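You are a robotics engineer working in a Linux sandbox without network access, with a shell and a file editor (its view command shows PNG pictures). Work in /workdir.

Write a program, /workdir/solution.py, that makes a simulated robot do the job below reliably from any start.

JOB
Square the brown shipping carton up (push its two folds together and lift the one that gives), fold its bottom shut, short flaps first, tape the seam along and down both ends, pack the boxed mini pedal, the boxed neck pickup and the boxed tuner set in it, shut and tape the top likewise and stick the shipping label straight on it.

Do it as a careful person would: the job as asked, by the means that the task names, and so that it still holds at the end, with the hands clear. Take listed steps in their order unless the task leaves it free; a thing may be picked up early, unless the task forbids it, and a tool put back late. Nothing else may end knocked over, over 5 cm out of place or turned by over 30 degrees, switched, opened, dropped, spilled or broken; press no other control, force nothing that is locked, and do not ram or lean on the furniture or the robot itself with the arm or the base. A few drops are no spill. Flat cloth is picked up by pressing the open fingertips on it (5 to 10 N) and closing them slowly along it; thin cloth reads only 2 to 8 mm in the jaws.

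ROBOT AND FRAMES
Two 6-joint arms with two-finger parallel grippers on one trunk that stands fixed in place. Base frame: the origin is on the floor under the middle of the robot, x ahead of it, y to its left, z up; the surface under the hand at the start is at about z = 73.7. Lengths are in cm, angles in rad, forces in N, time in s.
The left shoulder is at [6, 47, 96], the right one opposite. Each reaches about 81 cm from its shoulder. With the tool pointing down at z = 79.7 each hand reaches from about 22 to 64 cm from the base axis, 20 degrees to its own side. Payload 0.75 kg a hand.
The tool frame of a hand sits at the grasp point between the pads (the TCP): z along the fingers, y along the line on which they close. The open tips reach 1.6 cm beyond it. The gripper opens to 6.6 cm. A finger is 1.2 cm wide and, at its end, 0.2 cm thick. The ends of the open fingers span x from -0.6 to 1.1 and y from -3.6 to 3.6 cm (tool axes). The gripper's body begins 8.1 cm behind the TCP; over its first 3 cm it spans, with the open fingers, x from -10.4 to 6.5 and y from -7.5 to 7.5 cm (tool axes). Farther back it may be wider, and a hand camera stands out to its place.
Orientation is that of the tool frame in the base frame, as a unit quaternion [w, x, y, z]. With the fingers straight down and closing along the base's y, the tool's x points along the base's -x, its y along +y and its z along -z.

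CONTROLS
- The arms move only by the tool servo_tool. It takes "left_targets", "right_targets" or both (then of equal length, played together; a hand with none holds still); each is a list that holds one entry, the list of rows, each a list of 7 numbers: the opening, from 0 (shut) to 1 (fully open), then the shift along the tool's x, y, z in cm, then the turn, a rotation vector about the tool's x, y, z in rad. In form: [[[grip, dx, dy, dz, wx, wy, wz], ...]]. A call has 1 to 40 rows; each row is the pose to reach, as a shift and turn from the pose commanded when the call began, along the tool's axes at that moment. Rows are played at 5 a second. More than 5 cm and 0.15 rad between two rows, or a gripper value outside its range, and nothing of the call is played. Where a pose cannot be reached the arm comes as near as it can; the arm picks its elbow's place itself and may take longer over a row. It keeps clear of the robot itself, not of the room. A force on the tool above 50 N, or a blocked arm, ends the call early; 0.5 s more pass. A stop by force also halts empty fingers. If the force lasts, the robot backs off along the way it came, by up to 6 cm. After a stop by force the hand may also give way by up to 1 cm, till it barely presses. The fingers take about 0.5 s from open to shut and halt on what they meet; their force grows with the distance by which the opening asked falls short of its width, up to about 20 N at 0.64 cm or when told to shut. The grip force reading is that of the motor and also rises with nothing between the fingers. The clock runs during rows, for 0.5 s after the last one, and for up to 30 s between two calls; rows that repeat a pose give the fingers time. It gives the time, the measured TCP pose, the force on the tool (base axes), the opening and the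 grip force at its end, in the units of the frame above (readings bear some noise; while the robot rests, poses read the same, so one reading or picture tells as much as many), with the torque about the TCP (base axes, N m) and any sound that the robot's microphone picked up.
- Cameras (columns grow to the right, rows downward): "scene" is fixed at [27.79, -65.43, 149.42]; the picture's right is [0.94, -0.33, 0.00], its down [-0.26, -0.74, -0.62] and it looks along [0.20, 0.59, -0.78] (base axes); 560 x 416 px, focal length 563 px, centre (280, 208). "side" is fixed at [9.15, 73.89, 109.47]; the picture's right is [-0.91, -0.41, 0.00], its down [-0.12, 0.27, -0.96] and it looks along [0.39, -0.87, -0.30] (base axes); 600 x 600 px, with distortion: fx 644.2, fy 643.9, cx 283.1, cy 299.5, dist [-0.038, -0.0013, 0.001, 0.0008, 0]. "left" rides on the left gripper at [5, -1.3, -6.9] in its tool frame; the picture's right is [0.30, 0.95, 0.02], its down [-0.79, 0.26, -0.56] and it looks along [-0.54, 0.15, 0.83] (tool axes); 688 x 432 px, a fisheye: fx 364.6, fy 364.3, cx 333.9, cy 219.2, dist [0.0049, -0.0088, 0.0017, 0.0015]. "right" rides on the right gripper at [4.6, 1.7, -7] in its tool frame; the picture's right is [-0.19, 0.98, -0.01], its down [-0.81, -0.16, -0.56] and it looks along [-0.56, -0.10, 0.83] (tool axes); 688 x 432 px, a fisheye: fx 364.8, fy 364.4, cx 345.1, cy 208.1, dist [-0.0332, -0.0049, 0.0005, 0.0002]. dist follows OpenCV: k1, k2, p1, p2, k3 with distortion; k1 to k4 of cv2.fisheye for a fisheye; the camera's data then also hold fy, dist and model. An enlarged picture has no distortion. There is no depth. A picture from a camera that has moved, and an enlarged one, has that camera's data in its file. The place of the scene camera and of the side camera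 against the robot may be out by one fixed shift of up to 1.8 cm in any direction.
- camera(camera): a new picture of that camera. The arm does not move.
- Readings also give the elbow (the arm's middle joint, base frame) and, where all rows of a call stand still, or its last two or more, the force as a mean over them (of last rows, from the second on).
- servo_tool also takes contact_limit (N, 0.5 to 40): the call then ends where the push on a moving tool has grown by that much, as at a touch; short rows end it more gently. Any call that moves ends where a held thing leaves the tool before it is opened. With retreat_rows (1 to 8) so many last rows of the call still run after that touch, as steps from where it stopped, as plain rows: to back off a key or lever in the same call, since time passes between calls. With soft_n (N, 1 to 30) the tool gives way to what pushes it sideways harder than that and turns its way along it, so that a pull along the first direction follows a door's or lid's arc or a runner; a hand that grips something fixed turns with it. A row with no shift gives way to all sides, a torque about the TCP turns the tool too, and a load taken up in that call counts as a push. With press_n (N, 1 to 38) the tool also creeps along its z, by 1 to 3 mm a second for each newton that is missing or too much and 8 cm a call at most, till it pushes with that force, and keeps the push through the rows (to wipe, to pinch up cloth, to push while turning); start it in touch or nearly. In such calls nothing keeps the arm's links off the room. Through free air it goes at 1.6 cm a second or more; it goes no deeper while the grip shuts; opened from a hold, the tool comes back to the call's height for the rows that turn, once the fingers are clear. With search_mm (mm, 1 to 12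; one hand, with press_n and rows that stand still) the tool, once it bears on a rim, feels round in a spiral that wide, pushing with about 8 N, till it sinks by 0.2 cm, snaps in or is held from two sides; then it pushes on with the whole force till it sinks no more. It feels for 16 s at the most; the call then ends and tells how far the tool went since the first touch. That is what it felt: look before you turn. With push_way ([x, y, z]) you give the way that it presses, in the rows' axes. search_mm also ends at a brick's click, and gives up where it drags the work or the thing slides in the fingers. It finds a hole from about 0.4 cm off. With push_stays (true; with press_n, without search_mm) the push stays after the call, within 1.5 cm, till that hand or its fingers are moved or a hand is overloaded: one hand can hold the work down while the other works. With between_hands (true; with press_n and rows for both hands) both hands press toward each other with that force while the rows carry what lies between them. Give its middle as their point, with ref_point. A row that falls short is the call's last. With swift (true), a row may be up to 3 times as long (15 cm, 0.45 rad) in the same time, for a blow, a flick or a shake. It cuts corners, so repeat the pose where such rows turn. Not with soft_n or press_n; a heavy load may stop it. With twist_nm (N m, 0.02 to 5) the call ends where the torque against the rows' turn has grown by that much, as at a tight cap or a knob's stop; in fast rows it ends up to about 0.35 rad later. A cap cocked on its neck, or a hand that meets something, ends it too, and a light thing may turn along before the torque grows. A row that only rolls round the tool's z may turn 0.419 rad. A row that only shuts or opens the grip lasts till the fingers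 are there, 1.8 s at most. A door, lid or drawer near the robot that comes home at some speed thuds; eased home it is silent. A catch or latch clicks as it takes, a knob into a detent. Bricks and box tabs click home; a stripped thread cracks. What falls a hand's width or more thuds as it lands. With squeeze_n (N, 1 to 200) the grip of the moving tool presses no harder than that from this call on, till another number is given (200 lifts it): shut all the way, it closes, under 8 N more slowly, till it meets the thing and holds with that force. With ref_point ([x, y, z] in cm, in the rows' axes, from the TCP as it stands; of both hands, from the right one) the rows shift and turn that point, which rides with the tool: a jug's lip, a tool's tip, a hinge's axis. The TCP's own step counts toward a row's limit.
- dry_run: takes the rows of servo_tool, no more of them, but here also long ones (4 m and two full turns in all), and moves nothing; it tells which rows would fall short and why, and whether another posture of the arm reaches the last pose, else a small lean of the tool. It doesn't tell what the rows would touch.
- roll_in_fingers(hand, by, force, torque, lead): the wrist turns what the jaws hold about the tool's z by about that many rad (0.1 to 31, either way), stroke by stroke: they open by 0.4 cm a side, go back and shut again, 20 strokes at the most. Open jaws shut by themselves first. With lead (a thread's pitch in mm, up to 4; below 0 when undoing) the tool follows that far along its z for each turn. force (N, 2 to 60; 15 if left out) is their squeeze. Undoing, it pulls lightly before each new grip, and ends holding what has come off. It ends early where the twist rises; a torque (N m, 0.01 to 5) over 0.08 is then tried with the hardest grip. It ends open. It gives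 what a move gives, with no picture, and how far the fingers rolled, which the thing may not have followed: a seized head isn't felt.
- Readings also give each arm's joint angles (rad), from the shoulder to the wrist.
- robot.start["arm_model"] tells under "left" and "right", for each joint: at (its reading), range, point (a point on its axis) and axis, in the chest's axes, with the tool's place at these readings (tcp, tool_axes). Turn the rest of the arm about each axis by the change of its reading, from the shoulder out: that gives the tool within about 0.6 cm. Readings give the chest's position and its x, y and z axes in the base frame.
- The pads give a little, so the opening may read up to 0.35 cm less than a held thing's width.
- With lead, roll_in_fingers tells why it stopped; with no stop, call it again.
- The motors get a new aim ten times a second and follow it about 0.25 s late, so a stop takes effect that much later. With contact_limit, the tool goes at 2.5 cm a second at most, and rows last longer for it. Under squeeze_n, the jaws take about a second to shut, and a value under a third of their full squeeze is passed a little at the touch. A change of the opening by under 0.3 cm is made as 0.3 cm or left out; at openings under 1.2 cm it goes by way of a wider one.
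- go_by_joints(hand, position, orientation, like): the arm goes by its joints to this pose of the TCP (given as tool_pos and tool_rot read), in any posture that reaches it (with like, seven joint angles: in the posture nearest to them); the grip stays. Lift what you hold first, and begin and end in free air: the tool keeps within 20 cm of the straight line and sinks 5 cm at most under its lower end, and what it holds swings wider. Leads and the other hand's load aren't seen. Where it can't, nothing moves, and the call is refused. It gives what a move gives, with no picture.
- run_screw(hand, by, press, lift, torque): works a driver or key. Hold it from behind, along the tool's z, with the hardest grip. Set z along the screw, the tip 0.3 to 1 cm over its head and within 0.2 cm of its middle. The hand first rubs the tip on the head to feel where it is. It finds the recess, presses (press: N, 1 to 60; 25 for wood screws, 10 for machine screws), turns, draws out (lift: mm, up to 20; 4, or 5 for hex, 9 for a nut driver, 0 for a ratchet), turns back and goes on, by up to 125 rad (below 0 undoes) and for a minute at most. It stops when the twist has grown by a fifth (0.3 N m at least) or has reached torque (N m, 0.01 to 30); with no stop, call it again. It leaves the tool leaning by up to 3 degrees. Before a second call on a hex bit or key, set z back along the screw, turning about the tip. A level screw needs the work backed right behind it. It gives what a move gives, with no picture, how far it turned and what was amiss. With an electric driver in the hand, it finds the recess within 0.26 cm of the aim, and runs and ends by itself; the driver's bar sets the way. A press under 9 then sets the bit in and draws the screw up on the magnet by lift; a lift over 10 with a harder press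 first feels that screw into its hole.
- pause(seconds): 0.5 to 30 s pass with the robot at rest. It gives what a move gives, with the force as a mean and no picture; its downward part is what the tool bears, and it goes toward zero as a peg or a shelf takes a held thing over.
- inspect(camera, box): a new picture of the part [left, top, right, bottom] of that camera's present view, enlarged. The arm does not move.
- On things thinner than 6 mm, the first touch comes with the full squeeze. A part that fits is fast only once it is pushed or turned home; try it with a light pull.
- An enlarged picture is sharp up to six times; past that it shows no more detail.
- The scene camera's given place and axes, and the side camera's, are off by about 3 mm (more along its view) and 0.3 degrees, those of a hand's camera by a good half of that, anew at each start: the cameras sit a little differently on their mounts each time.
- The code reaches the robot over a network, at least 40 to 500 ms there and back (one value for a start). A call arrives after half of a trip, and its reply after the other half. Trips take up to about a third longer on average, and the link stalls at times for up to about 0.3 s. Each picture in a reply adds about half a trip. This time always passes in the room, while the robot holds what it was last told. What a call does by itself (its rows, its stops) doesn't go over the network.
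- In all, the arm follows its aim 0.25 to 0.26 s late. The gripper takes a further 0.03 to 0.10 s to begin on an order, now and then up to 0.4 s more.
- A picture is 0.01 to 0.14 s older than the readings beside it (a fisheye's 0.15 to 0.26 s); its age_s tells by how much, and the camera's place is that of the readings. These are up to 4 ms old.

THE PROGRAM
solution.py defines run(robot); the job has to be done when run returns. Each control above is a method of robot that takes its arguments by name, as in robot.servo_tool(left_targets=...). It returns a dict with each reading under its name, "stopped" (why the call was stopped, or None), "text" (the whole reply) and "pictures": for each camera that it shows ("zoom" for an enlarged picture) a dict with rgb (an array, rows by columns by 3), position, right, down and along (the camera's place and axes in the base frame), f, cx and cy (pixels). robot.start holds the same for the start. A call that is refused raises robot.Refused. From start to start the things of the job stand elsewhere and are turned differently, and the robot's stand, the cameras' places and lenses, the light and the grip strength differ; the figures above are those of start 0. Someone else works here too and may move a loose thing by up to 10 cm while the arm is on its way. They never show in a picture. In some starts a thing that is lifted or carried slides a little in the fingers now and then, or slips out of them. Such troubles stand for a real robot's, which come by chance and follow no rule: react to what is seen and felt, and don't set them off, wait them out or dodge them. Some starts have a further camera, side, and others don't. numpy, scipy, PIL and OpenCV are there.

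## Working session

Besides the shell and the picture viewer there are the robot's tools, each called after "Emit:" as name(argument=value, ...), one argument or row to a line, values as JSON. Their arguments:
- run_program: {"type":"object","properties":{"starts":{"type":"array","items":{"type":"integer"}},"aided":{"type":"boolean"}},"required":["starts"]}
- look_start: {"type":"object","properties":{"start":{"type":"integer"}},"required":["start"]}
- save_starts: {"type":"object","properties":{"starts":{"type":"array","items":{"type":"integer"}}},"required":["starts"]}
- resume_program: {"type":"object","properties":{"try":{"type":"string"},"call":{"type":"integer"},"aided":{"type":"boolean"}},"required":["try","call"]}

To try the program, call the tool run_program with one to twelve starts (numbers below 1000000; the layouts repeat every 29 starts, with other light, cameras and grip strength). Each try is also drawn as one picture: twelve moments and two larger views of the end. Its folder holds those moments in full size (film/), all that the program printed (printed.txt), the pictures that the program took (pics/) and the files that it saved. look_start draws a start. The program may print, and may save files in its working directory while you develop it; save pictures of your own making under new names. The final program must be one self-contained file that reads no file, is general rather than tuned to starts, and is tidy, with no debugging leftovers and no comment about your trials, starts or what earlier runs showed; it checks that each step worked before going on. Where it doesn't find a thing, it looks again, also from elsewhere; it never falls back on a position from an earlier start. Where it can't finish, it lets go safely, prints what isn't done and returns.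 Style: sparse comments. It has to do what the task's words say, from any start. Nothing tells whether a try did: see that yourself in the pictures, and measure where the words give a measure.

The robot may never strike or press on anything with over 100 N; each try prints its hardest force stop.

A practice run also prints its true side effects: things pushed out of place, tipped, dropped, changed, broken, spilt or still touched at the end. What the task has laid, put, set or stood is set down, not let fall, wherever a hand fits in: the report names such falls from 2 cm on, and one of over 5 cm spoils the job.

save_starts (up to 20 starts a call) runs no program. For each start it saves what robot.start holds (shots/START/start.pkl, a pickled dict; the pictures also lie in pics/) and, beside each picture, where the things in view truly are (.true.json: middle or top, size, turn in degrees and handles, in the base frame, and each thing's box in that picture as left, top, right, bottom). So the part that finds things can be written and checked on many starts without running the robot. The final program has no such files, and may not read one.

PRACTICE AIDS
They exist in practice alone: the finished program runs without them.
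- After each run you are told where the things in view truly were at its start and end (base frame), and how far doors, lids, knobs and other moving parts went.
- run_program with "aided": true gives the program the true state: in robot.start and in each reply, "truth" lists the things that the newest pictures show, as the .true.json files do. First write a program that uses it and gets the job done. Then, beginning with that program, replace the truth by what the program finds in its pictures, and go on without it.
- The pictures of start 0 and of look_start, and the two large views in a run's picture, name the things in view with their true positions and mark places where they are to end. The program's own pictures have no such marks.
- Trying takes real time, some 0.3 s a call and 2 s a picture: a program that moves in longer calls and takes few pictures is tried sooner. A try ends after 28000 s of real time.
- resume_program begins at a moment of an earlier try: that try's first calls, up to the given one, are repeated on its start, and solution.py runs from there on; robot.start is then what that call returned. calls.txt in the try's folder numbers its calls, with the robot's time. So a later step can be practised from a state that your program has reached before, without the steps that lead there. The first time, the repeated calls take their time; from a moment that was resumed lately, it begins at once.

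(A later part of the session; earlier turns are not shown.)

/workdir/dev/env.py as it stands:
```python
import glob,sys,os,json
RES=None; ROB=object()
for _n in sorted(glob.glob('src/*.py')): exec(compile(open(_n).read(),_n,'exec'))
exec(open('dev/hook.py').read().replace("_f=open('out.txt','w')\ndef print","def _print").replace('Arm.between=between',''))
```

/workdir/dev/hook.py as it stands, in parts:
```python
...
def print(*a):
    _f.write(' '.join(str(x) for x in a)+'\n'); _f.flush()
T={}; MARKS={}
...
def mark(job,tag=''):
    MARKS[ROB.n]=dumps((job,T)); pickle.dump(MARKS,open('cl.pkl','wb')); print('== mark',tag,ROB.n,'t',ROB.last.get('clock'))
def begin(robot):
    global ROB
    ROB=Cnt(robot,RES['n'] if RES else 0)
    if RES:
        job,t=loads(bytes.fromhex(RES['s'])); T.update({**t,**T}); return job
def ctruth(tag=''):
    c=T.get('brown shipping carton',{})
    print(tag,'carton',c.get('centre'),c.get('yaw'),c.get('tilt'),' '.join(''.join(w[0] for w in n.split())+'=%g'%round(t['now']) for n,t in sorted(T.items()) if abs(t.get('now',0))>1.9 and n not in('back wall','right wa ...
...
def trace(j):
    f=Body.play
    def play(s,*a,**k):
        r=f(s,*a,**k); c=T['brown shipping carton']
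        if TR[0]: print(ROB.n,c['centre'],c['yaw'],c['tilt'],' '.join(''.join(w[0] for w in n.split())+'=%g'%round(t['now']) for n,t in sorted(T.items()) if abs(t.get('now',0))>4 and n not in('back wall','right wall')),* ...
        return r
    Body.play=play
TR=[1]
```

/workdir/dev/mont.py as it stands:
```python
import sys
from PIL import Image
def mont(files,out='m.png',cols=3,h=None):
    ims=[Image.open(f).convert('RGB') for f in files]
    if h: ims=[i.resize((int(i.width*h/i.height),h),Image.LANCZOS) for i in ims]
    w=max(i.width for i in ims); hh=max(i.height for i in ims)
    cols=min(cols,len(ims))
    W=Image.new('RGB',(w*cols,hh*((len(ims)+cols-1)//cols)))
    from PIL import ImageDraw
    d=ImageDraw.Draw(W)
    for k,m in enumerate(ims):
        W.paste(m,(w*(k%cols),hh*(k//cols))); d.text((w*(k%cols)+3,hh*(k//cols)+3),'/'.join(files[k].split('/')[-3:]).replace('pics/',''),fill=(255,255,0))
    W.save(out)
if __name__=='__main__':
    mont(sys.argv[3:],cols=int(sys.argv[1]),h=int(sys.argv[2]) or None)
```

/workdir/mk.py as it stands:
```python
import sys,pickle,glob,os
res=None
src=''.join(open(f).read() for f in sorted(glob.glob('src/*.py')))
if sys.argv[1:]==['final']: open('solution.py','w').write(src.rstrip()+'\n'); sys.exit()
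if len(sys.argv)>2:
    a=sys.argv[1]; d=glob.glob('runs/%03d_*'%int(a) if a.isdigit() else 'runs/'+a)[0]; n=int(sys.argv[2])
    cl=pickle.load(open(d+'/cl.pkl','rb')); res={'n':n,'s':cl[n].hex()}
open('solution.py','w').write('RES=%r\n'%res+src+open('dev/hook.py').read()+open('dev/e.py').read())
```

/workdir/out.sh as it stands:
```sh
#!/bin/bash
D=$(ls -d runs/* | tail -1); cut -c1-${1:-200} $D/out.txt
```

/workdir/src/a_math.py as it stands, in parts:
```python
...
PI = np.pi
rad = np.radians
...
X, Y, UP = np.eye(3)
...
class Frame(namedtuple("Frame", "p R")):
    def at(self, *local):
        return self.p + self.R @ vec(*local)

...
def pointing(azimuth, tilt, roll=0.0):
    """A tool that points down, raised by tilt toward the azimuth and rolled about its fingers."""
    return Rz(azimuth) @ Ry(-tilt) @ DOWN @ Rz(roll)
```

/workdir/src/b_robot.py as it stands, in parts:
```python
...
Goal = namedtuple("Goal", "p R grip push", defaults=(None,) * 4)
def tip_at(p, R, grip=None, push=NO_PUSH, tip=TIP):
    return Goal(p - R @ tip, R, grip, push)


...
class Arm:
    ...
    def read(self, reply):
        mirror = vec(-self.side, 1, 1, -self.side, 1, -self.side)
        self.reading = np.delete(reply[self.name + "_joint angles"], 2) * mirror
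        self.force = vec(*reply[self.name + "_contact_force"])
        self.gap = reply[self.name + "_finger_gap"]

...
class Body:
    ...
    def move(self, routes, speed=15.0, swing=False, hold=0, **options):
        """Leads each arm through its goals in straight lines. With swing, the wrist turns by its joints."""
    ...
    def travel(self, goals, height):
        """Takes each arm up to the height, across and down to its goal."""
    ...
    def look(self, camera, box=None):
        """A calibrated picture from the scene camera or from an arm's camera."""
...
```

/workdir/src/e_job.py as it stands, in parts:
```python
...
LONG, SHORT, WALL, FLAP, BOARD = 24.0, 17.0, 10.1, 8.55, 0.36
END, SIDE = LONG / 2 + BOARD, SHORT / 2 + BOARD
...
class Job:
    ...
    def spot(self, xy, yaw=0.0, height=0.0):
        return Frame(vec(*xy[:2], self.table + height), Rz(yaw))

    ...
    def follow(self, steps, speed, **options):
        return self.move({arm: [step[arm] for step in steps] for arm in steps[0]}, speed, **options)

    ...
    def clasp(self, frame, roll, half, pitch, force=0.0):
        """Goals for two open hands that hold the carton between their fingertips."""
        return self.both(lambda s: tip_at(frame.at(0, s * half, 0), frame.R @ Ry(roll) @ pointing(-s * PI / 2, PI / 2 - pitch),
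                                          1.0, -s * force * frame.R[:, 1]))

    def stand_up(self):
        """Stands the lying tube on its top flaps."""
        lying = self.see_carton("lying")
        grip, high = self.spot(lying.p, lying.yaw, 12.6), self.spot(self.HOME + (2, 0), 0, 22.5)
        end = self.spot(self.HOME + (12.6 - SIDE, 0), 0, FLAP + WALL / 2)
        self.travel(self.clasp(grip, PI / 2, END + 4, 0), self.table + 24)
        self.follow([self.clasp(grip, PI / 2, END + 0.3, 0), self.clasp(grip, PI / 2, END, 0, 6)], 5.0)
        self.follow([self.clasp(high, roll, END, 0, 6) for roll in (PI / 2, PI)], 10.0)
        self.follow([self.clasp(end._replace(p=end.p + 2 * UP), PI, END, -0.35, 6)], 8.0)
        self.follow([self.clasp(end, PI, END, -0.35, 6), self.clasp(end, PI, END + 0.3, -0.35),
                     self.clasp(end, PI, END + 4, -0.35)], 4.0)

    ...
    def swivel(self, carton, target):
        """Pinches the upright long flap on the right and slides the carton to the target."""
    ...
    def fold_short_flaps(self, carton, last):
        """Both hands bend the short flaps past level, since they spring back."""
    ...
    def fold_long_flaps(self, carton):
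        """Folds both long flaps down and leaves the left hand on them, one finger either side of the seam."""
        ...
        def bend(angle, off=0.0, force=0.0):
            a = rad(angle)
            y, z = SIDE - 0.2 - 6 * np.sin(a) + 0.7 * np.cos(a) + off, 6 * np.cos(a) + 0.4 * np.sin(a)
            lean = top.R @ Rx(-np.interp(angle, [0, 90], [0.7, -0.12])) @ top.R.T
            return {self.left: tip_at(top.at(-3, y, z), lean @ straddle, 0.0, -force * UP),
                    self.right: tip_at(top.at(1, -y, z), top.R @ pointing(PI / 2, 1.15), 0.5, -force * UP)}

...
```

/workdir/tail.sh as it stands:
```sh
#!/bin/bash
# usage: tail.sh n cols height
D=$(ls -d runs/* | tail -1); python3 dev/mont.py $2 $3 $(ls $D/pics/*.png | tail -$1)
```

```bash
cd /workdir && cat dev/lay.py dev/mosaic.py; python3 dev/lay.py; cat > dev/e.py <<'E'
def run(robot):
  try:
    j=begin(robot); trace(j); self=j
    lying = self.see_carton("lying")
    grip, high = self.spot(lying.p, lying.yaw, 12.6), self.spot(self.HOME + (2, 0), 0, 22.5)
    end = self.spot(self.HOME + (12.6 - SIDE, 0), 0, FLAP + WALL / 2)
    self.travel(self.clasp(grip, PI / 2, END + 4, 0), self.table + 24)
    self.follow([self.clasp(grip, PI / 2, END + 0.3, 0), self.clasp(grip, PI / 2, END, 0, 6)], 5.0)
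    for roll in (PI/2,.75*PI,PI):
        self.follow([self.clasp(high, roll, END, 0, 6)], 10.0); print(*[a.q for a in j.arms]); j.look('scene')
    for u in np.linspace(0,1,7)[1:]:
        self.follow([self.clasp(end._replace(p=high.p+u*(end.p + 2 * UP-high.p)), PI, END, -0.35*u, 6)], 8.0); print(*[a.q for a in j.arms])
    j.look('scene'); j.look(j.left); j.look(j.right)
  except Exception: print(traceback.format_exc()[-600:])
E
python3 mk.py 040_start0 50
```

```text
import sys; sys.path.insert(0,'.')
import numpy as np, cv2, json, glob
def things(s):
    T={}
    for f in glob.glob(f'shots/{s}/pics/*.true.json')+glob.glob(f'shots/{s}/*.true.json'):
        d=json.load(open(f)); d=d if isinstance(d,list) else d.get('things',d)
        for t in d: T[t['name']]=t
    return T
im=np.full((4*230,5*300,3),255,np.uint8)
for s in range(20):
    T=things(s); ox,oy=(s%5)*300,(s//5)*230
    P=lambda x,y:(int(ox+125-y*2.4),int(oy+215-x*2.4))
    def rect(c,yaw,x0,x1,y0,y1,col):
        a=np.radians(yaw); R=np.array([[np.cos(a),-np.sin(a)],[np.sin(a),np.cos(a)]]); q=[np.array(c[:2])+R@v for v in([x0,y0],[x1,y0],[x1,y1],[x0,y1])]
        cv2.polylines(im,[np.array([P(*v) for v in q])],True,col,1); return np.array(q)
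    for x in(20,40,60): cv2.line(im,P(x,50),P(x,-70),(225,225,225))
    for y in(-40,-20,0,20): cv2.line(im,P(10,y),P(80,y),(225,225,225) if y else (150,150,150))
    my=[]
    for n,t in T.items():
        if n=='brown shipping carton': rect(t['centre'],t['yaw']+90,-13.6,13.6,-29,12,(0,100,160))
        elif 'size' in t and 'centre' in t and 'plug' not in n:
            q=rect(t['centre'],t['yaw'],-t['size'][0]/2,t['size'][0]/2,-t['size'][1]/2,t['size'][1]/2,(0,0,255) if 'gun' in n else (255,0,0) if 'boxed' in n else (0,0,0))
            if 'boxed' in n: my.append(q[:,1].min())
    cv2.putText(im,f'{s} {min(my):.0f}' if my else str(s),(ox+5,oy+20),0,.5,(0,0,0))
cv2.imwrite('m.png',im)
exec(open('dev/env.py').read())
ims=[]
for f in sys.argv[1:]:
    d=loads(pickle.load(open(f,'rb'))); g=level_grid(np.arange(85,10,-.16),np.arange(65,-70,-.16),d['table'])
    S=[]
    for v in d['views']:
        im,ok=v.sample(g); px=v.project(g)
        if v.arm: ok&=(px[...,1]<190)
        S.append(np.where(ok[...,None],im,np.nan))
    m=np.nan_to_num(np.nanmedian(S,0)).astype(np.uint8)
    for x in(20,40,60): cv2.line(m,(0,int((85-x)/.16)),(15,int((85-x)/.16)),(255,255,0))
    for y in(-40,-20,0,20,40): cv2.line(m,(int((65-y)/.16),450),(int((65-y)/.16),470),(255,255,0))
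    ims.append(m)
if len(ims)%2: ims.append(0*m)
cv2.imwrite('m.png',np.vstack([np.hstack(ims[i:i+2]) for i in range(0,len(ims),2)])[...,::-1])
```

View /workdir/m.png

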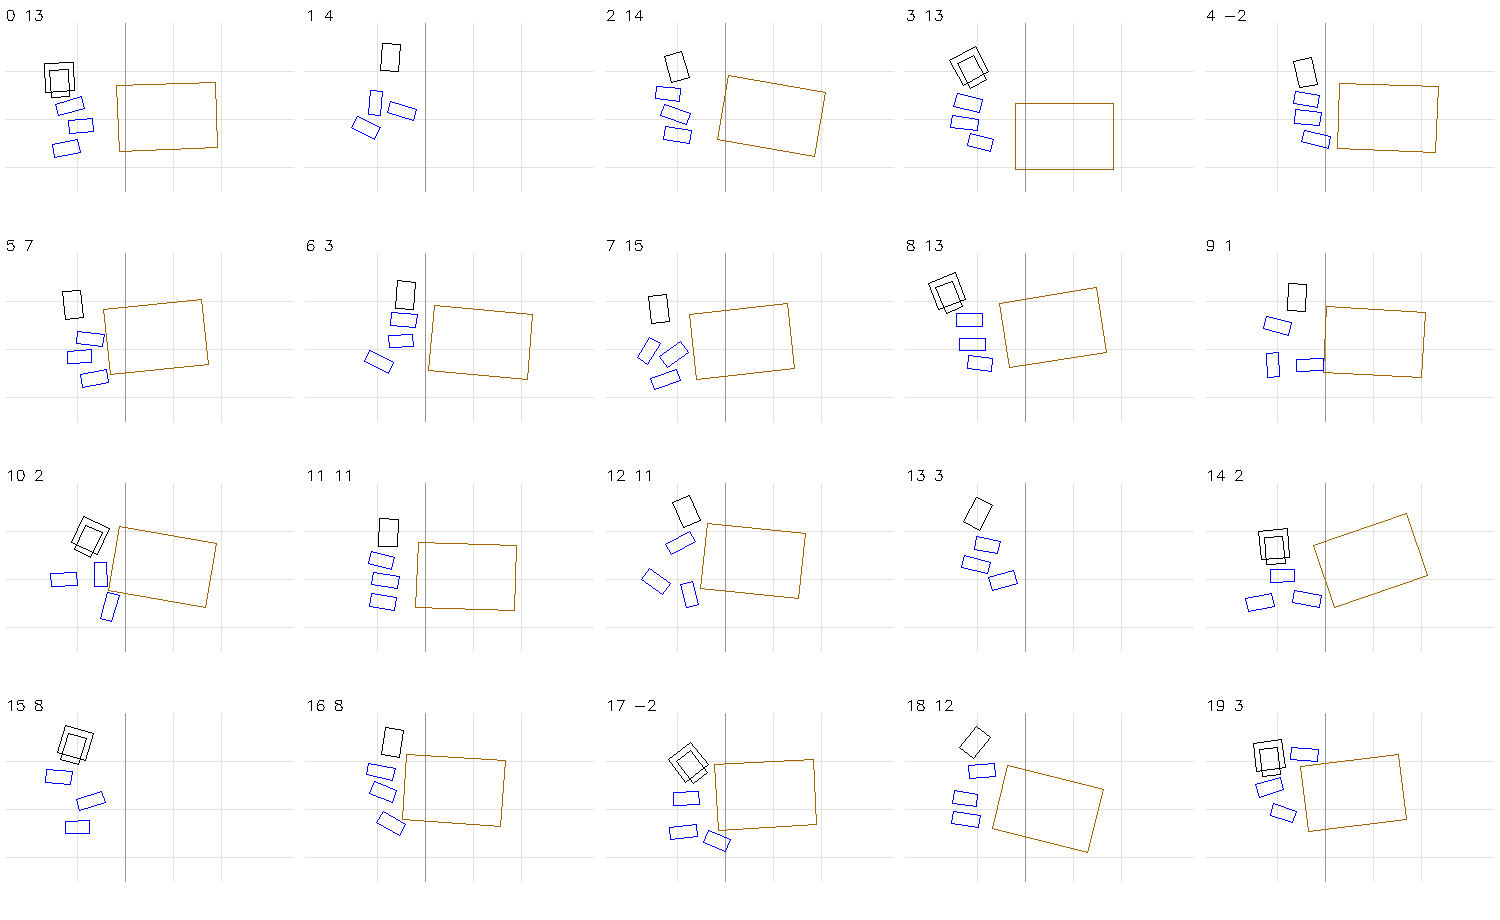

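Emit:
resume_program(
  try="040_start0",
  call=50,
  aided=true,
)

```text
start 0: the program ran to its end; ended at 100 s after 23 calls; force stops 0; side effects: none; picture: runs/041_start0/film.png
truly, at the start (base frame, cm): brown shipping carton middle [40.6, -9.1, 73.9], turned -88.0 degrees; boxed mini pedal middle [27.8, 24.4, 75.8], turned -79.0 degrees; brown shipping carton inside top [36.1, -9.2, 82.6], turned -88.0 degrees; boxed neck pickup middle [37.1, 18.2, 75.5], turned -86.0 degrees; boxed tuner set middle [45.3, 23.0, 75.6], turned -74.0 degrees; shipping label middle [54.8, 27.2, 81.2], turned -87.0 degrees; brown shipping carton left bottom flap middle [31.5, -5.8, 74.6], turned to 0.0 degrees (shut 90.0, open 0.0); power plug middle [43.6, 30.7, 74.2], turned -105.0 degrees; brown shipping carton left wall middle [40.5, -5.6, 74.6], turned to 2.0 degrees (shut 90.0, open 0.0); brown shipping carton front bottom flap middle [31.2, -9.4, 73.9], turned to 0.0 degrees (shut 90.0, open 0.0); label feeder middle [57.4, 27.3, 77.5], turned -87.0 degrees; power lead middle [35.0, 37.4, 74.0]; brown shipping carton left top flap middle [49.4, -5.3, 74.6], turned to 0.0 degrees (shut 90.0, open 0.0); brown shipping carton front top flap middle [49.9, -8.8, 73.9], turned to 0.0 degrees (shut 90.0, open 0.0); power plug middle [45.9, 42.8, 74.2], turned -71.0 degrees; brown shipping carton back bottom flap middle [31.7, -26.3, 74.9], turned to 0.0 degrees (shut 90.0, open 0.0)
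truly, at the end (base frame, cm): brown shipping carton middle [23.9, -7.2, 87.4], turned -58.0 degrees; boxed mini pedal middle [27.8, 24.4, 75.8], turned -79.0 degrees; brown shipping carton inside top [31.3, -2.6, 91.8], turned -58.0 degrees; boxed neck pickup middle [37.1, 18.2, 75.5], turned -86.0 degrees; boxed tuner set middle [45.3, 23.0, 75.6], turned -74.0 degrees; shipping label middle [54.8, 27.2, 81.2], turned -87.0 degrees; brown shipping carton right wall middle [38.9, -15.7, 87.4], turned to 69.6 degrees (shut 90.0, open 0.0); brown shipping carton right bottom flap middle [38.9, -15.7, 96.4], turned to 0.0 degrees (shut 90.0, open 0.0); brown shipping carton back wall middle [40.9, -3.5, 87.4], turned to 110.4 degrees (shut 90.0, open 0.0); brown shipping carton back bottom flap middle [40.9, -3.5, 96.7], turned to 0.0 degrees (shut 90.0, open 0.0); brown shipping carton right top flap middle [38.9, -15.7, 78.4], turned to 0.0 degrees (shut 90.0, open 0.0); brown shipping carton back top flap middle [40.9, -3.5, 78.0], turned to -0.0 degrees (shut 90.0, open 0.0); brown shipping carton left wall middle [26.0, 5.0, 87.4], turned to 69.6 degrees (shut 90.0, open 0.0); brown shipping carton left bottom flap middle [26.0, 5.0, 96.4], turned to -0.0 degrees (shut 90.0, open 0.0); brown shipping carton left top flap middle [26.0, 5.0, 78.4], turned to -0.0 degrees (shut 90.0, open 0.0); brown shipping carton front bottom flap middle [23.9, -7.2, 96.7], turned to -0.0 degrees (shut 90.0, open 0.0)
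truly, parts that move: brown shipping carton left bottom flap turns from 90 (shut) to 0 (open) degrees: 0 at the start, 0 to 0 on the way, -0 at the end; brown shipping carton left wall turns from 90 (shut) to 0 (open) degrees: 2 at the start, 2 to 135 on the way, 69.6 at the end; brown shipping carton front bottom flap turns from 90 (shut) to 0 (open) degrees: 0 at the start, 0 to 0 on the way, -0 at the end; brown shipping carton left top flap turns from 90 (shut) to 0 (open) degrees: 0 at the start, 0 to 0 on the way, -0 at the end; brown shipping carton front top flap turns from 90 (shut) to 0 (open) degrees: 0 at the start, 0 to 0 on the way, 0 at the end; brown shipping carton back bottom flap turns from 90 (shut) to 0 (open) degrees: 0 at the start, 0 to 0 on the way, 0 at the end; brown shipping carton right bottom flap turns from 90 (shut) to 0 (open) degrees: -0 at the start, -0 to -0 on the way, 0 at the end; brown shipping carton back wall turns from 90 (shut) to 0 (open) degrees: 178 at the start, 45 to 178 on the way, 110.4 at the end
```

```bash
cd /workdir && ./out.sh
```

```text
51 [39.9, -15.7, 73.9] -91.0 0 lw=79 [0.2 0.  0.2] [0.  0.  0.1]
52 [39.9, -15.7, 73.9] -91.0 0 lw=79 [-0.   0.1  0.2] [ 0.  0. -0.]
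53 [39.9, -15.7, 73.9] -91.0 0 lw=79 [-0.   0.1  0.2] [ 0.  0. -0.]
lying carton [39.9, -15.7, 73.9] -91.0 0 lw=79
57 [39.9, -15.7, 73.9] -91.0 0 lw=79 [ 0.1 -0.1 -0.1] [ 0.1 -0.  -0.1]
58 [40.1, -15.4, 73.9] -92.0 0 lw=90 [-0.2 -0.1 -0.1] [ 0.   0.1 -0. ]
59 [42.2, -5.9, 83.5] -90.0 1 lw=89 [0.  0.  0.2] [-0.1  0.2  0.1]
[-0.47  0.53  1.87 -1.93  1.26  0.89] [ 0.21  0.48  2.    1.74  1.44 -0.92]
61 [33.3, -5.8, 86.9] -89.0 45 lw=88 [0.2 0.  0.2] [-0.4  0.2 -0.1]
[-0.47  0.53  1.87 -1.93  1.26  0.1 ] [ 0.21  0.48  2.    1.74  1.44 -0.14]
63 [29.2, -5.8, 95.5] -89.0 89 lw=88 [ 0.2 -0.   0.2] [-0.4  0.1 -0.1]
[-0.47  0.53  1.87 -1.93  1.26 -0.68] [0.21 0.48 2.   1.74 1.44 0.65]
65 [29.5, -5.8, 94.6] -90.0 90 lw=90 [ 0.  -0.1  0.1] [-0.1  0.2 -0.2]
[-0.47  0.54  1.86 -1.89  1.21 -0.71] [0.21 0.49 1.99 1.7  1.4  0.66]
66 [29.7, -5.8, 93.4] -90.0 90 lw=90 [-0.  -0.1  0.1] [-0.   0.2 -0.2]
[-0.47  0.54  1.84 -1.84  1.17 -0.73] [0.21 0.49 1.98 1.66 1.35 0.68]
67 [30.1, -5.8, 92.2] -90.0 90 lw=89 [-0.1 -0.2  0.1] [-0.2  0.3 -0.1]
[-0.47  0.55  1.83 -1.79  1.12 -0.76] [0.21 0.5  1.96 1.62 1.3  0.7 ]
68 [30.4, -5.9, 91.0] -90.0 89 lw=89 [-0.1 -0.2  0. ] [-0.2  0.4 -0.1]
[-0.47  0.55  1.81 -1.74  1.08 -0.79] [0.22 0.5  1.95 1.58 1.25 0.72]
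69 [30.8, -5.9, 89.7] -90.0 90 lw=89 [-0.2 -0.3  0.1] [-0.3  0.5  0. ]
[-0.48  0.56  1.79 -1.69  1.03 -0.83] [0.22 0.51 1.93 1.54 1.21 0.74]
70 [23.8, -7.2, 87.4] -57.0 90 lw=68 [ 1.5  1.5 -0.3] [ 1.  -1.5 -0.2]
[-0.48  0.57  1.77 -1.64  0.99 -0.87] [0.23 0.51 1.92 1.5  1.16 0.77]
```

```bash
cd /workdir && python3 - <<'E'
s=open('src/e_job.py').read()
s=s.replace("np.interp(angle, [0, 90], [0.7, -0.12])","np.interp(angle, [0, 90], [0.1, -0.1])").replace("-0.35, 6)","-0.15, 6)").replace("0.3, -0.35)","0.3, -0.15)").replace("4, -0.35)","4, -0.15)")
open('src/e_job.py','w').write(s)
E
cat > dev/e.py <<'E'
def run(robot):
  try:
    j=begin(robot); trace(j); TR[0]=0
    j.stand_up(); mark(j,'stand'); ctruth()
    j.fold_short_flaps(j.see_carton('open'),125); mark(j,'short')
    j.swivel(j.see_carton('half'),j.spot(j.HOME)); mark(j,'swivel')
    c=j.see_carton('half'); TR[0]=1; j.fold_long_flaps(c); mark(j,'long')
  except Exception: print(traceback.format_exc()[-600:])
E
python3 mk.py 040_start0 50
```

```text
(no output)
```

Emit:
resume_program(
  try="040_start0",
  call=50,
  aided=true,
)

```text
start 0: the program ran to its end; ended at 159 s after 43 calls; force stops 0; side effects: none; picture: runs/042_start0/film.png
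truly, at the start (base frame, cm): brown shipping carton middle [40.6, -9.1, 73.9], turned -88.0 degrees; boxed mini pedal middle [27.8, 24.4, 75.8], turned -79.0 degrees; brown shipping carton inside top [36.1, -9.2, 82.6], turned -88.0 degrees; boxed neck pickup middle [37.1, 18.2, 75.5], turned -86.0 degrees; boxed tuner set middle [45.3, 23.0, 75.6], turned -74.0 degrees; shipping label middle [54.8, 27.2, 81.2], turned -87.0 degrees; brown shipping carton left bottom flap middle [31.5, -5.8, 74.6], turned to 0.0 degrees (shut 90.0, open 0.0); power plug middle [43.6, 30.7, 74.2], turned -105.0 degrees; brown shipping carton left wall middle [40.5, -5.6, 74.6], turned to 2.0 degrees (shut 90.0, open 0.0); brown shipping carton front bottom flap middle [31.2, -9.4, 73.9], turned to 0.0 degrees (shut 90.0, open 0.0); label feeder middle [57.4, 27.3, 77.5], turned -87.0 degrees; power lead middle [35.0, 37.4, 74.0]; brown shipping carton left top flap middle [49.4, -5.3, 74.6], turned to 0.0 degrees (shut 90.0, open 0.0); brown shipping carton front top flap middle [49.9, -8.8, 73.9], turned to 0.0 degrees (shut 90.0, open 0.0); power plug middle [45.9, 42.8, 74.2], turned -71.0 degrees; brown shipping carton back bottom flap middle [31.7, -26.3, 74.9], turned to 0.0 degrees (shut 90.0, open 0.0)
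truly, at the end (base frame, cm): brown shipping carton middle [45.5, -26.2, 87.4], turned 20.0 degrees; boxed mini pedal middle [27.8, 24.4, 75.8], turned -79.0 degrees; brown shipping carton inside top [42.6, -18.1, 91.8], turned 20.0 degrees; boxed neck pickup middle [37.1, 18.2, 75.5], turned -86.0 degrees; boxed tuner set middle [45.3, 23.0, 75.6], turned -74.0 degrees; shipping label middle [54.8, 27.2, 81.2], turned -87.0 degrees; brown shipping carton back bottom flap middle [40.3, -9.8, 96.7], turned to 1.0 degrees (shut 90.0, open 0.0); brown shipping carton back wall middle [40.2, -9.7, 87.4], turned to 92.1 degrees (shut 90.0, open 0.0); brown shipping carton front bottom flap middle [45.5, -26.2, 96.7], turned to 0.8 degrees (shut 90.0, open 0.0); brown shipping carton left bottom flap middle [35.1, -20.9, 93.9], turned to 63.8 degrees (shut 90.0, open 0.0); brown shipping carton back top flap middle [40.3, -9.7, 78.0], turned to 0.8 degrees (shut 90.0, open 0.0); brown shipping carton right bottom flap middle [50.6, -15.1, 93.7], turned to 67.5 degrees (shut 90.0, open 0.0); brown shipping carton left wall middle [31.4, -22.0, 87.4], turned to 87.9 degrees (shut 90.0, open 0.0); brown shipping carton right wall middle [54.4, -13.9, 87.4], turned to 87.9 degrees (shut 90.0, open 0.0); brown shipping carton left top flap middle [31.4, -22.0, 78.4], turned to -0.0 degrees (shut 90.0, open 0.0); brown shipping carton right top flap middle [54.4, -13.9, 78.4], turned to 0.0 degrees (shut 90.0, open 0.0)
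truly, parts that move: brown shipping carton left bottom flap turns from 90 (shut) to 0 (open) degrees: 0 at the start, 0 to 122.7 on the way, 63.8 at the end; brown shipping carton left wall turns from 90 (shut) to 0 (open) degrees: 2 at the start, 2 to 90.1 on the way, 87.9 at the end; brown shipping carton front bottom flap turns from 90 (shut) to 0 (open) degrees: 0 at the start, -0.6 to 5.8 on the way, 0.8 at the end; brown shipping carton left top flap turns from 90 (shut) to 0 (open) degrees: 0 at the start, 0 to 0 on the way, -0 at the end; brown shipping carton front top flap turns from 90 (shut) to 0 (open) degrees: 0 at the start, -0.1 to 1 on the way, 1 at the end; brown shipping carton back bottom flap turns from 90 (shut) to 0 (open) degrees: 0 at the start, -1 to 5.6 on the way, 1 at the end; brown shipping carton right wall turns from 90 (shut) to 0 (open) degrees: 79.6 at the start, 79.4 to 90.1 on the way, 87.9 at the end; brown shipping carton back wall turns from 90 (shut) to 0 (open) degrees: 100.4 at the start, 89.9 to 100.6 on the way, 92.1 at the end
```

```bash
cd /workdir && ./out.sh
```

```text
lying carton [39.9, -15.7, 73.9] -91.0 0 lw=79
== mark stand 61 t 96.0
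 carton [31.2, -5.7, 87.4] -90.0 90 lw=89
open carton [31.2, -5.7, 87.4] -90.0 90 lw=89
== mark short 70 t 116.5
half carton [30.3, -6.2, 87.4] -88.0 90 lbf=64 lw=88 rbf=68
== mark swivel 81 t 137.8
half carton [39.5, -14.7, 87.4] -1.0 90 lbf=64 lw=87 rbf=68
87 [39.5, -14.7, 87.4] -1.0 90 lbf=64 lw=87 rbf=68 [-0.1  0.1 -0.1] [-0.1  0.1 -0.2]
  STOP 88 stopped in row 13 (right hand): the arm was blocked (hand on something outside); the commanded pose is now the
90 [47.5, -14.9, 87.4] 12.0 90 bbf=5 lbf=64 lw=90 rbf=68 [-0.  -0.1  0.1] [-0.   0.1 -0. ]
long carton [47.5, -14.9, 87.4] 12.0 90 bbf=5 fbf=4 lbf=64 lw=90 rbf=68
l lag=[-0.  -0.1  0.1] F=[-3.  4. -3.] r lag=[-0.   0.1 -0. ] F=[ 1. -1. -2.]
91 [50.3, -17.1, 87.6] 48.0 91 fbf=6 lbf=65 lw=90 rbf=68 [1.9 0.4 0.8] [-3.1  4.  -0.2]
92 [50.2, -17.0, 87.7] 48.0 91 fbf=6 lbf=65 lw=90 rbf=68 [1.8 0.4 0.8] [-3.1  3.9 -0.3]
93 [45.5, -26.2, 87.4] 20.0 90 lbf=64 lw=88 rbf=68 [ 0.4 -0.5  1.2] [ 0.  -0.2  0.1]
== mark long 93 t 158.7
```

```bash
cd /workdir && cat > dev/e.py <<'E'
def run(robot):
  try:
    j=begin(robot); trace(j); TR[0]=0
    c=j.see_carton('half'); top=j.spot(c.p,c.yaw,j.rim); L,R=j.arms
    def wedge(z): return tip_at(top.at(0,1,z),top.R@pointing(-PI/2,.3),1.0)
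    def bend(angle,off=0,r=5):
        a=rad(angle); y,z=SIDE-.2-r*np.sin(a)+.5*np.cos(a)+off,r*np.cos(a)+.9*np.sin(a)
        return tip_at(top.at(0,-y,z),top.R@pointing(PI/2,1.3),.5)
    j.travel({L:wedge(9),R:bend(0,4)},top.p[2]+12); TR[0]=1
    for z in (4,2,1,0,-1,-1.5,-2,-2.5):
        j.move({L:wedge(z)},4); print(z,L.gap)
        if T['left bottom flap']['now']>88 and T['right bottom flap']['now']>88: break
    j.look('scene'); j.look(L); mark(j,'wedge')
    for a in (0,15,30,45):
        j.move({R:bend(a)},5)
    j.look('scene'); j.look(L)
    j.move({L:Goal(grip=.5)},hold=2); j.move({L:wedge(12)._replace(grip=.5)},8)
    for a in (60,75,90): j.move({R:bend(a)},5)
    j.look('scene'); j.look(L)
  except Exception: print(traceback.format_exc()[-600:])
E
python3 mk.py 42 81
```

```text
(no output)
```

Emit:
resume_program(
  try="042_start0",
  call=81,
  aided=true,
)

```text
start 0: the program ran to its end; ended at 168 s after 29 calls; force stops 0; side effects: the hand isn't clear of ship box; picture: runs/043_start0/film.png
truly, at the start (base frame, cm): brown shipping carton middle [40.6, -9.1, 73.9], turned -88.0 degrees; boxed mini pedal middle [27.8, 24.4, 75.8], turned -79.0 degrees; brown shipping carton inside top [36.1, -9.2, 82.6], turned -88.0 degrees; boxed neck pickup middle [37.1, 18.2, 75.5], turned -86.0 degrees; boxed tuner set middle [45.3, 23.0, 75.6], turned -74.0 degrees; shipping label middle [54.8, 27.2, 81.2], turned -87.0 degrees; brown shipping carton left bottom flap middle [31.5, -5.8, 74.6], turned to 0.0 degrees (shut 90.0, open 0.0); power plug middle [43.6, 30.7, 74.2], turned -105.0 degrees; brown shipping carton left wall middle [40.5, -5.6, 74.6], turned to 2.0 degrees (shut 90.0, open 0.0); brown shipping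 carton front bottom flap middle [31.2, -9.4, 73.9], turned to 0.0 degrees (shut 90.0, open 0.0); label feeder middle [57.4, 27.3, 77.5], turned -87.0 degrees; power lead middle [35.0, 37.4, 74.0]; brown shipping carton left top flap middle [49.4, -5.3, 74.6], turned to 0.0 degrees (shut 90.0, open 0.0); brown shipping carton front top flap middle [49.9, -8.8, 73.9], turned to 0.0 degrees (shut 90.0, open 0.0); power plug middle [45.9, 42.8, 74.2], turned -71.0 degrees; brown shipping carton back bottom flap middle [31.7, -26.3, 74.9], turned to 0.0 degrees (shut 90.0, open 0.0)
truly, at the end (base frame, cm): brown shipping carton middle [39.7, -8.0, 87.4], turned 7.0 degrees; boxed mini pedal middle [27.8, 24.4, 75.8], turned -79.0 degrees; brown shipping carton inside top [38.6, 0.6, 91.8], turned 7.0 degrees; boxed neck pickup middle [37.1, 18.2, 75.5], turned -86.0 degrees; boxed tuner set middle [45.3, 23.0, 75.6], turned -74.0 degrees; shipping label middle [54.8, 27.2, 81.2], turned -87.0 degrees; brown shipping carton front bottom flap middle [39.7, -8.0, 96.7], turned to 1.0 degrees (shut 90.0, open 0.0); brown shipping carton left bottom flap middle [30.7, -0.5, 93.9], turned to 64.1 degrees (shut 90.0, open 0.0); brown shipping carton back bottom flap middle [38.2, 9.2, 96.7], turned to 0.7 degrees (shut 90.0, open 0.0); brown shipping carton right bottom flap middle [47.1, 1.7, 93.7], turned to 67.7 degrees (shut 90.0, open 0.0); brown shipping carton front top flap middle [39.7, -8.0, 78.0], turned to 0.3 degrees (shut 90.0, open 0.0); brown shipping carton left wall middle [26.8, -0.8, 87.4], turned to 87.9 degrees (shut 90.0, open 0.0); brown shipping carton right wall middle [51.0, 2.1, 87.4], turned to 87.9 degrees (shut 90.0, open 0.0); brown shipping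 carton back wall middle [38.2, 9.3, 87.4], turned to 92.1 degrees (shut 90.0, open 0.0); brown shipping carton left top flap middle [26.8, -0.8, 78.4], turned to 0.0 degrees (shut 90.0, open 0.0); brown shipping carton right top flap middle [51.0, 2.1, 78.4], turned to -0.0 degrees (shut 90.0, open 0.0)
truly, parts that move: brown shipping carton left bottom flap turns from 90 (shut) to 0 (open) degrees: 0 at the start, 0 to 122.7 on the way, 64.1 at the end; brown shipping carton left wall turns from 90 (shut) to 0 (open) degrees: 2 at the start, 2 to 90 on the way, 87.9 at the end; brown shipping carton front bottom flap turns from 90 (shut) to 0 (open) degrees: 0 at the start, -0.7 to 8.9 on the way, 1 at the end; brown shipping carton left top flap turns from 90 (shut) to 0 (open) degrees: 0 at the start, 0 to 0 on the way, 0 at the end; brown shipping carton front top flap turns from 90 (shut) to 0 (open) degrees: 0 at the start, -0.3 to 0.5 on the way, 0.3 at the end; brown shipping carton back bottom flap turns from 90 (shut) to 0 (open) degrees: 0 at the start, -1 to 8.3 on the way, 0.7 at the end; brown shipping carton right wall turns from 90 (shut) to 0 (open) degrees: 79.6 at the start, 79.4 to 90 on the way, 87.9 at the end; brown shipping carton back wall turns from 90 (shut) to 0 (open) degrees: 100.4 at the start, 90 to 100.6 on the way, 92.1 at the end
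```

```bash
cd /workdir && ./out.sh; ./tail.sh 6 2 300
```

```text
half carton [39.5, -14.7, 87.4] -1.0 90 lbf=64 lw=87 rbf=68
  CLIP 86 left 2.6 [-0.92  0.86  0.31 -0.19  1.73  0.61]
88 [39.5, -14.7, 87.4] -1.0 90 lbf=64 lw=87 rbf=68 [ 0.   0.  -0.3] [-0.1 -0.   0.1]
4 6.6
89 [39.4, -14.6, 87.4] -1.0 90 lbf=65 lw=87 rbf=68 [0.  0.1 0.1] [-0.1 -0.   0.1]
2 6.6
90 [39.4, -14.6, 87.4] -1.0 90 lbf=65 lw=87 rbf=68 [-0.1  0.1 -1. ] [-0.1 -0.   0.1]
1 6.6
91 [39.0, -15.3, 87.4] -2.0 90 lbf=68 lw=88 rbf=70 [-0.1  0.2 -1.3] [-0.1 -0.   0.1]
0 6.32
92 [39.1, -15.4, 87.4] -2.0 90 lbf=70 lw=88 rbf=71 [-0.1  0.2 -2.1] [-0.1 -0.   0.1]
-1 6.17
93 [39.1, -15.4, 87.4] -2.0 90 lbf=71 lw=88 rbf=72 [-0.2  0.3 -2.6] [-0.1 -0.   0.1]
-1.5 6.08
94 [39.1, -15.5, 87.4] -2.0 90 lbf=72 lw=88 rbf=72 [-0.2  0.4 -2.9] [-0.1 -0.   0.1]
-2 5.99
95 [39.2, -15.5, 87.4] -2.0 90 lbf=73 lw=88 rbf=74 [-0.2  0.4 -3.2] [-0.1 -0.   0.1]
-2.5 5.88
== mark wedge 97 t 154.7
98 [39.4, -15.4, 87.4] -2.0 90 lbf=73 lw=88 rbf=74 [-0.4  0.2 -3.2] [-0.4  0.4  0. ]
99 [40.2, -15.1, 87.4] -1.0 90 fbf=5 lbf=74 lw=89 rbf=74 [-0.8 -0.1 -3.2] [-1.1  1.3  0. ]
100 [41.1, -14.8, 87.4] 1.0 90 fbf=9 lbf=74 lw=90 rbf=74 [-1.1 -0.4 -3.1] [-1.9  2.  -0.2]
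101 [41.8, -14.2, 87.4] 1.0 90 fbf=9 lbf=74 lw=90 rbf=74 [-1.8 -1.  -3. ] [-2.5  2.6 -0.7]
104 [41.1, -13.4, 87.4] 0.0 90 bbf=8 fbf=8 lbf=74 lw=90 rbf=73 [-1.6 -0.9 -2.8] [-1.9  1.8 -0.7]
  CLIP 104 left 3.3 [-0.92  0.84  0.31 -0.19  1.75  0.61]
105 [39.7, -8.0, 87.4] 7.0 90 lbf=64 lw=88 rbf=68 [ 0.1 -0.1 -0.3] [-0.2 -0.  -0.1]
106 [39.7, -8.0, 87.4] 7.0 90 lbf=64 lw=88 rbf=68 [ 0.1 -0.2 -0.2] [-0.  -0.1 -0.1]
107 [39.7, -8.0, 87.4] 7.0 90 lbf=64 lw=88 rbf=68 [ 0.1 -0.2 -0.2] [-0.1  0.1 -0.1]
108 [39.7, -8.0, 87.4] 7.0 90 lbf=64 lw=88 rbf=68 [ 0.1 -0.2 -0.2] [-0.2  0.  -0. ]
```

View /workdir/m.png

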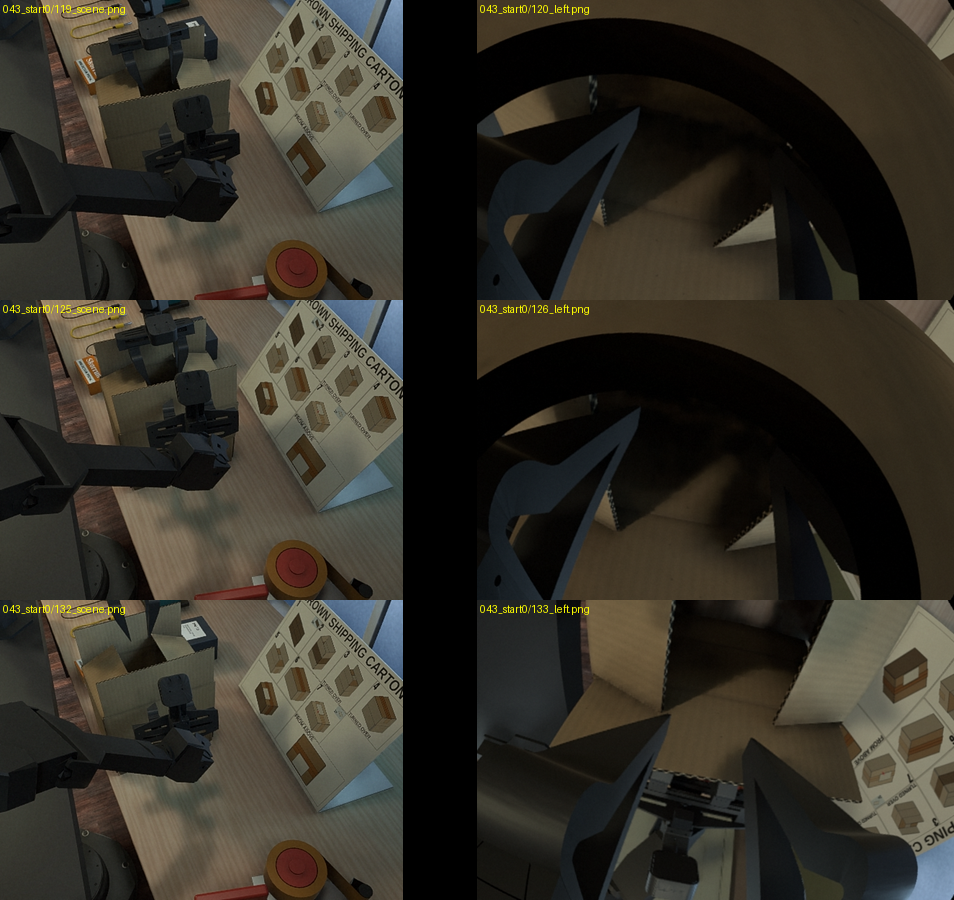

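```bash
cd /workdir && cat > dev/e.py <<'E'
def run(robot):
  try:
    j=begin(robot); trace(j); TR[0]=0
    c=j.see_carton('half'); top=j.spot(c.p,c.yaw,j.rim); L,R=j.arms
    def wedge(z,g=1.): return tip_at(top.at(0,0,z),top.R@pointing(-PI/2,.25),g)
    def bend(angle,off=0,r=5):
        a=rad(angle); y,z=SIDE-.2-r*np.sin(a)+.5*np.cos(a)+off,r*np.cos(a)+.9*np.sin(a)
        return tip_at(top.at(0,-y,z),top.R@pointing(PI/2,1.3),.5)
    j.travel({L:wedge(6),R:bend(0,4)},top.p[2]+12); TR[0]=1
    for z in (3,2,1):
        j.move({L:wedge(z)},4,squeeze_n=5); print(z,L.gap)
    for z in (.5,0,-.5,-1,-1.5,-2,-2.5):
        j.move({L:wedge(z,min(1,(L.gap+.1)/6.6))},4); print(z,L.gap)
        if T['left bottom flap']['now']>88 and T['right bottom flap']['now']>88: break
    mark(j,'wedge')
    for a in (0,15,30,45):
        j.move({R:bend(a)},5)
    j.look('scene'); j.look(L)
    j.move({L:Goal(grip=.4)},hold=2); j.move({L:wedge(10,.4)},8)
    for a in (60,75,90): j.move({R:bend(a)},5)
    j.look('scene'); j.look(L)
  except Exception: print(traceback.format_exc()[-600:])
E
python3 mk.py 42 81
```

```text
(no output)
```

Emit:
resume_program(
  try="042_start0",
  call=81,
  aided=true,
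)

```text
start 0: the program ran to its end; ended at 172 s after 29 calls; force stops 0; side effects: the hand isn't clear of ship box; picture: runs/044_start0/film.png
truly, at the start (base frame, cm): brown shipping carton middle [40.6, -9.1, 73.9], turned -88.0 degrees; boxed mini pedal middle [27.8, 24.4, 75.8], turned -79.0 degrees; brown shipping carton inside top [36.1, -9.2, 82.6], turned -88.0 degrees; boxed neck pickup middle [37.1, 18.2, 75.5], turned -86.0 degrees; boxed tuner set middle [45.3, 23.0, 75.6], turned -74.0 degrees; shipping label middle [54.8, 27.2, 81.2], turned -87.0 degrees; brown shipping carton left bottom flap middle [31.5, -5.8, 74.6], turned to 0.0 degrees (shut 90.0, open 0.0); power plug middle [43.6, 30.7, 74.2], turned -105.0 degrees; brown shipping carton left wall middle [40.5, -5.6, 74.6], turned to 2.0 degrees (shut 90.0, open 0.0); brown shipping carton front bottom flap middle [31.2, -9.4, 73.9], turned to 0.0 degrees (shut 90.0, open 0.0); label feeder middle [57.4, 27.3, 77.5], turned -87.0 degrees; power lead middle [35.0, 37.4, 74.0]; brown shipping carton left top flap middle [49.4, -5.3, 74.6], turned to 0.0 degrees (shut 90.0, open 0.0); brown shipping carton front top flap middle [49.9, -8.8, 73.9], turned to 0.0 degrees (shut 90.0, open 0.0); power plug middle [45.9, 42.8, 74.2], turned -71.0 degrees; brown shipping carton back bottom flap middle [31.7, -26.3, 74.9], turned to 0.0 degrees (shut 90.0, open 0.0)
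truly, at the end (base frame, cm): brown shipping carton middle [40.7, -8.1, 87.4], turned 10.0 degrees; boxed mini pedal middle [27.8, 24.4, 75.8], turned -79.0 degrees; brown shipping carton inside top [39.2, 0.4, 91.8], turned 10.0 degrees; boxed neck pickup middle [37.1, 18.2, 75.5], turned -86.0 degrees; boxed tuner set middle [45.3, 23.0, 75.6], turned -74.0 degrees; shipping label middle [54.8, 27.2, 81.2], turned -87.0 degrees; brown shipping carton front bottom flap middle [40.7, -8.0, 96.7], turned to 1.0 degrees (shut 90.0, open 0.0); brown shipping carton left bottom flap middle [31.3, -1.1, 93.9], turned to 64.3 degrees (shut 90.0, open 0.0); brown shipping carton back bottom flap middle [38.2, 9.0, 96.7], turned to 0.8 degrees (shut 90.0, open 0.0); brown shipping carton right bottom flap middle [47.5, 2.1, 93.7], turned to 67.6 degrees (shut 90.0, open 0.0); brown shipping carton front top flap middle [40.7, -8.1, 78.0], turned to -0.2 degrees (shut 90.0, open 0.0); brown shipping carton left wall middle [27.5, -1.7, 87.4], turned to 87.9 degrees (shut 90.0, open 0.0); brown shipping carton back wall middle [38.2, 9.1, 87.4], turned to 92.1 degrees (shut 90.0, open 0.0); brown shipping carton right wall middle [51.5, 2.6, 87.4], turned to 87.9 degrees (shut 90.0, open 0.0); brown shipping carton left top flap middle [27.5, -1.7, 78.4], turned to 0.0 degrees (shut 90.0, open 0.0); brown shipping carton right top flap middle [51.5, 2.6, 78.4], turned to -0.0 degrees (shut 90.0, open 0.0)
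truly, parts that move: brown shipping carton left bottom flap turns from 90 (shut) to 0 (open) degrees: 0 at the start, 0 to 91.5 on the way, 64.3 at the end; brown shipping carton left wall turns from 90 (shut) to 0 (open) degrees: 2 at the start, 2 to 91.2 on the way, 87.9 at the end; brown shipping carton front bottom flap turns from 90 (shut) to 0 (open) degrees: 0 at the start, -0.6 to 7.2 on the way, 1 at the end; brown shipping carton left top flap turns from 90 (shut) to 0 (open) degrees: 0 at the start, 0 to 0 on the way, 0 at the end; brown shipping carton front top flap turns from 90 (shut) to 0 (open) degrees: 0 at the start, -0.9 to 0.5 on the way, -0.2 at the end; brown shipping carton back bottom flap turns from 90 (shut) to 0 (open) degrees: 0 at the start, -1.3 to 12.3 on the way, 0.8 at the end; brown shipping carton right bottom flap turns from 90 (shut) to 0 (open) degrees: 67.7 at the start, 67.6 to 72.8 on the way, 67.6 at the end; brown shipping carton right wall turns from 90 (shut) to 0 (open) degrees: 87.2 at the start, 87.2 to 91.2 on the way, 87.9 at the end
```

```bash
cd /workdir && ./out.sh
```

```text
half carton [39.5, -14.7, 87.4] -1.0 90 lbf=64 lw=87 rbf=68
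  CLIP 86 left 4.2 [-0.94  0.87  0.31 -0.15  1.76  0.6 ]
  CLIP 87 left 1.3 [-0.94  0.98  0.31 -0.15  1.65  0.61]
88 [39.4, -14.9, 87.4] 0.0 90 lbf=70 lw=87 rbf=68 [ 0.   0.2 -0.4] [-0.  -0.   0.1]
3 6.6
  CLIP 88 left 1.0 [-0.94  0.99  0.31 -0.15  1.64  0.62]
89 [39.3, -15.2, 87.4] 0.0 90 lbf=79 lw=88 rbf=68 [ 0.   0.2 -0.1] [-0.  -0.   0.1]
2 6.59
  CLIP 89 left 0.7 [-0.94  1.01  0.31 -0.15  1.62  0.62]
90 [39.5, -15.4, 87.4] 0.0 90 lbf=80 lw=88 rbf=68 [-0.   0.2 -0.8] [-0.  -0.   0.1]
1 6.6
  CLIP 90 left 0.5 [-0.94  1.01  0.31 -0.15  1.61  0.62]
91 [39.6, -15.6, 87.4] 0.0 90 lbf=80 lw=88 rbf=68 [-0.   0.3 -1.3] [-0.  -0.   0.1]
0.5 6.6
  CLIP 91 left 0.4 [-0.94  1.02  0.31 -0.15  1.61  0.62]
92 [39.6, -15.7, 87.4] 0.0 90 lbf=80 lw=88 rbf=68 [-0.1  0.3 -1.8] [-0.  -0.   0.1]
0 6.6
93 [39.6, -15.7, 87.4] 0.0 90 lbf=80 lw=88 rbf=68 [-0.   0.3 -2.2] [-0.  -0.   0.1]
-0.5 6.59
94 [39.8, -16.4, 87.4] -1.0 90 bbf=4 lbf=88 lw=90 rbf=71 [-0.   0.3 -1.4] [-0.  -0.   0.1]
-1 6.51
95 [39.8, -16.5, 87.4] -1.0 90 bbf=4 lbf=89 lw=90 rbf=71 [ 0.   0.2 -1.9] [-0.  -0.   0.1]
-1.5 6.5
96 [40.0, -16.6, 87.4] -1.0 90 bbf=4 lbf=90 lw=90 rbf=72 [-0.   0.2 -2.1] [-0.  -0.   0.1]
-2 6.47
97 [40.1, -16.7, 87.4] -1.0 90 lbf=90 lw=90 rbf=72 [-0.   0.3 -2.6] [-0.  -0.   0.1]
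-2.5 6.5
== mark wedge 97 t 156.8
98 [40.8, -16.1, 87.4] 0.0 90 bbf=6 fbf=6 lbf=91 lw=90 rbf=72 [-0.4 -0.  -2.6] [-0.6  0.9  0. ]
99 [41.4, -15.5, 87.4] 1.0 90 bbf=8 fbf=7 lbf=91 lw=90 rbf=72 [-0.9 -0.3 -2.5] [-1.2  1.5  0.2]
100 [42.3, -14.8, 87.4] 1.0 90 bbf=8 fbf=7 lbf=91 lw=90 rbf=72 [-1.7 -1.  -2.4] [-2.   2.2 -0.2]
101 [43.0, -14.1, 87.4] 1.0 90 bbf=9 fbf=6 lbf=92 lw=90 rbf=72 [-2.3 -1.5 -2.4] [-2.7  2.8 -0.8]
104 [42.9, -13.7, 87.4] 0.0 90 bbf=12 lbf=84 lw=91 rbf=73 [-2.5 -1.6 -2.3] [-2.5  2.4 -0.7]
  CLIP 104 left 4.0 [-0.94  0.87  0.31 -0.15  1.75  0.6 ]
105 [40.7, -8.1, 87.4] 10.0 90 lbf=64 lw=88 rbf=68 [0.1 0.2 0.6] [-0.2  0.  -0.1]
106 [40.7, -8.1, 87.4] 10.0 90 lbf=64 lw=88 rbf=68 [0.1 0.1 0.4] [-0.1  0.1 -0.1]
107 [40.7, -8.1, 87.4] 10.0 90 lbf=64 lw=88 rbf=68 [0.1 0.1 0.4] [-0.2  0.1  0. ]
108 [40.7, -8.1, 87.4] 10.0 90 lbf=64 lw=88 rbf=68 [0.1 0.1 0.4] [-0.1  0.  -0. ]
```

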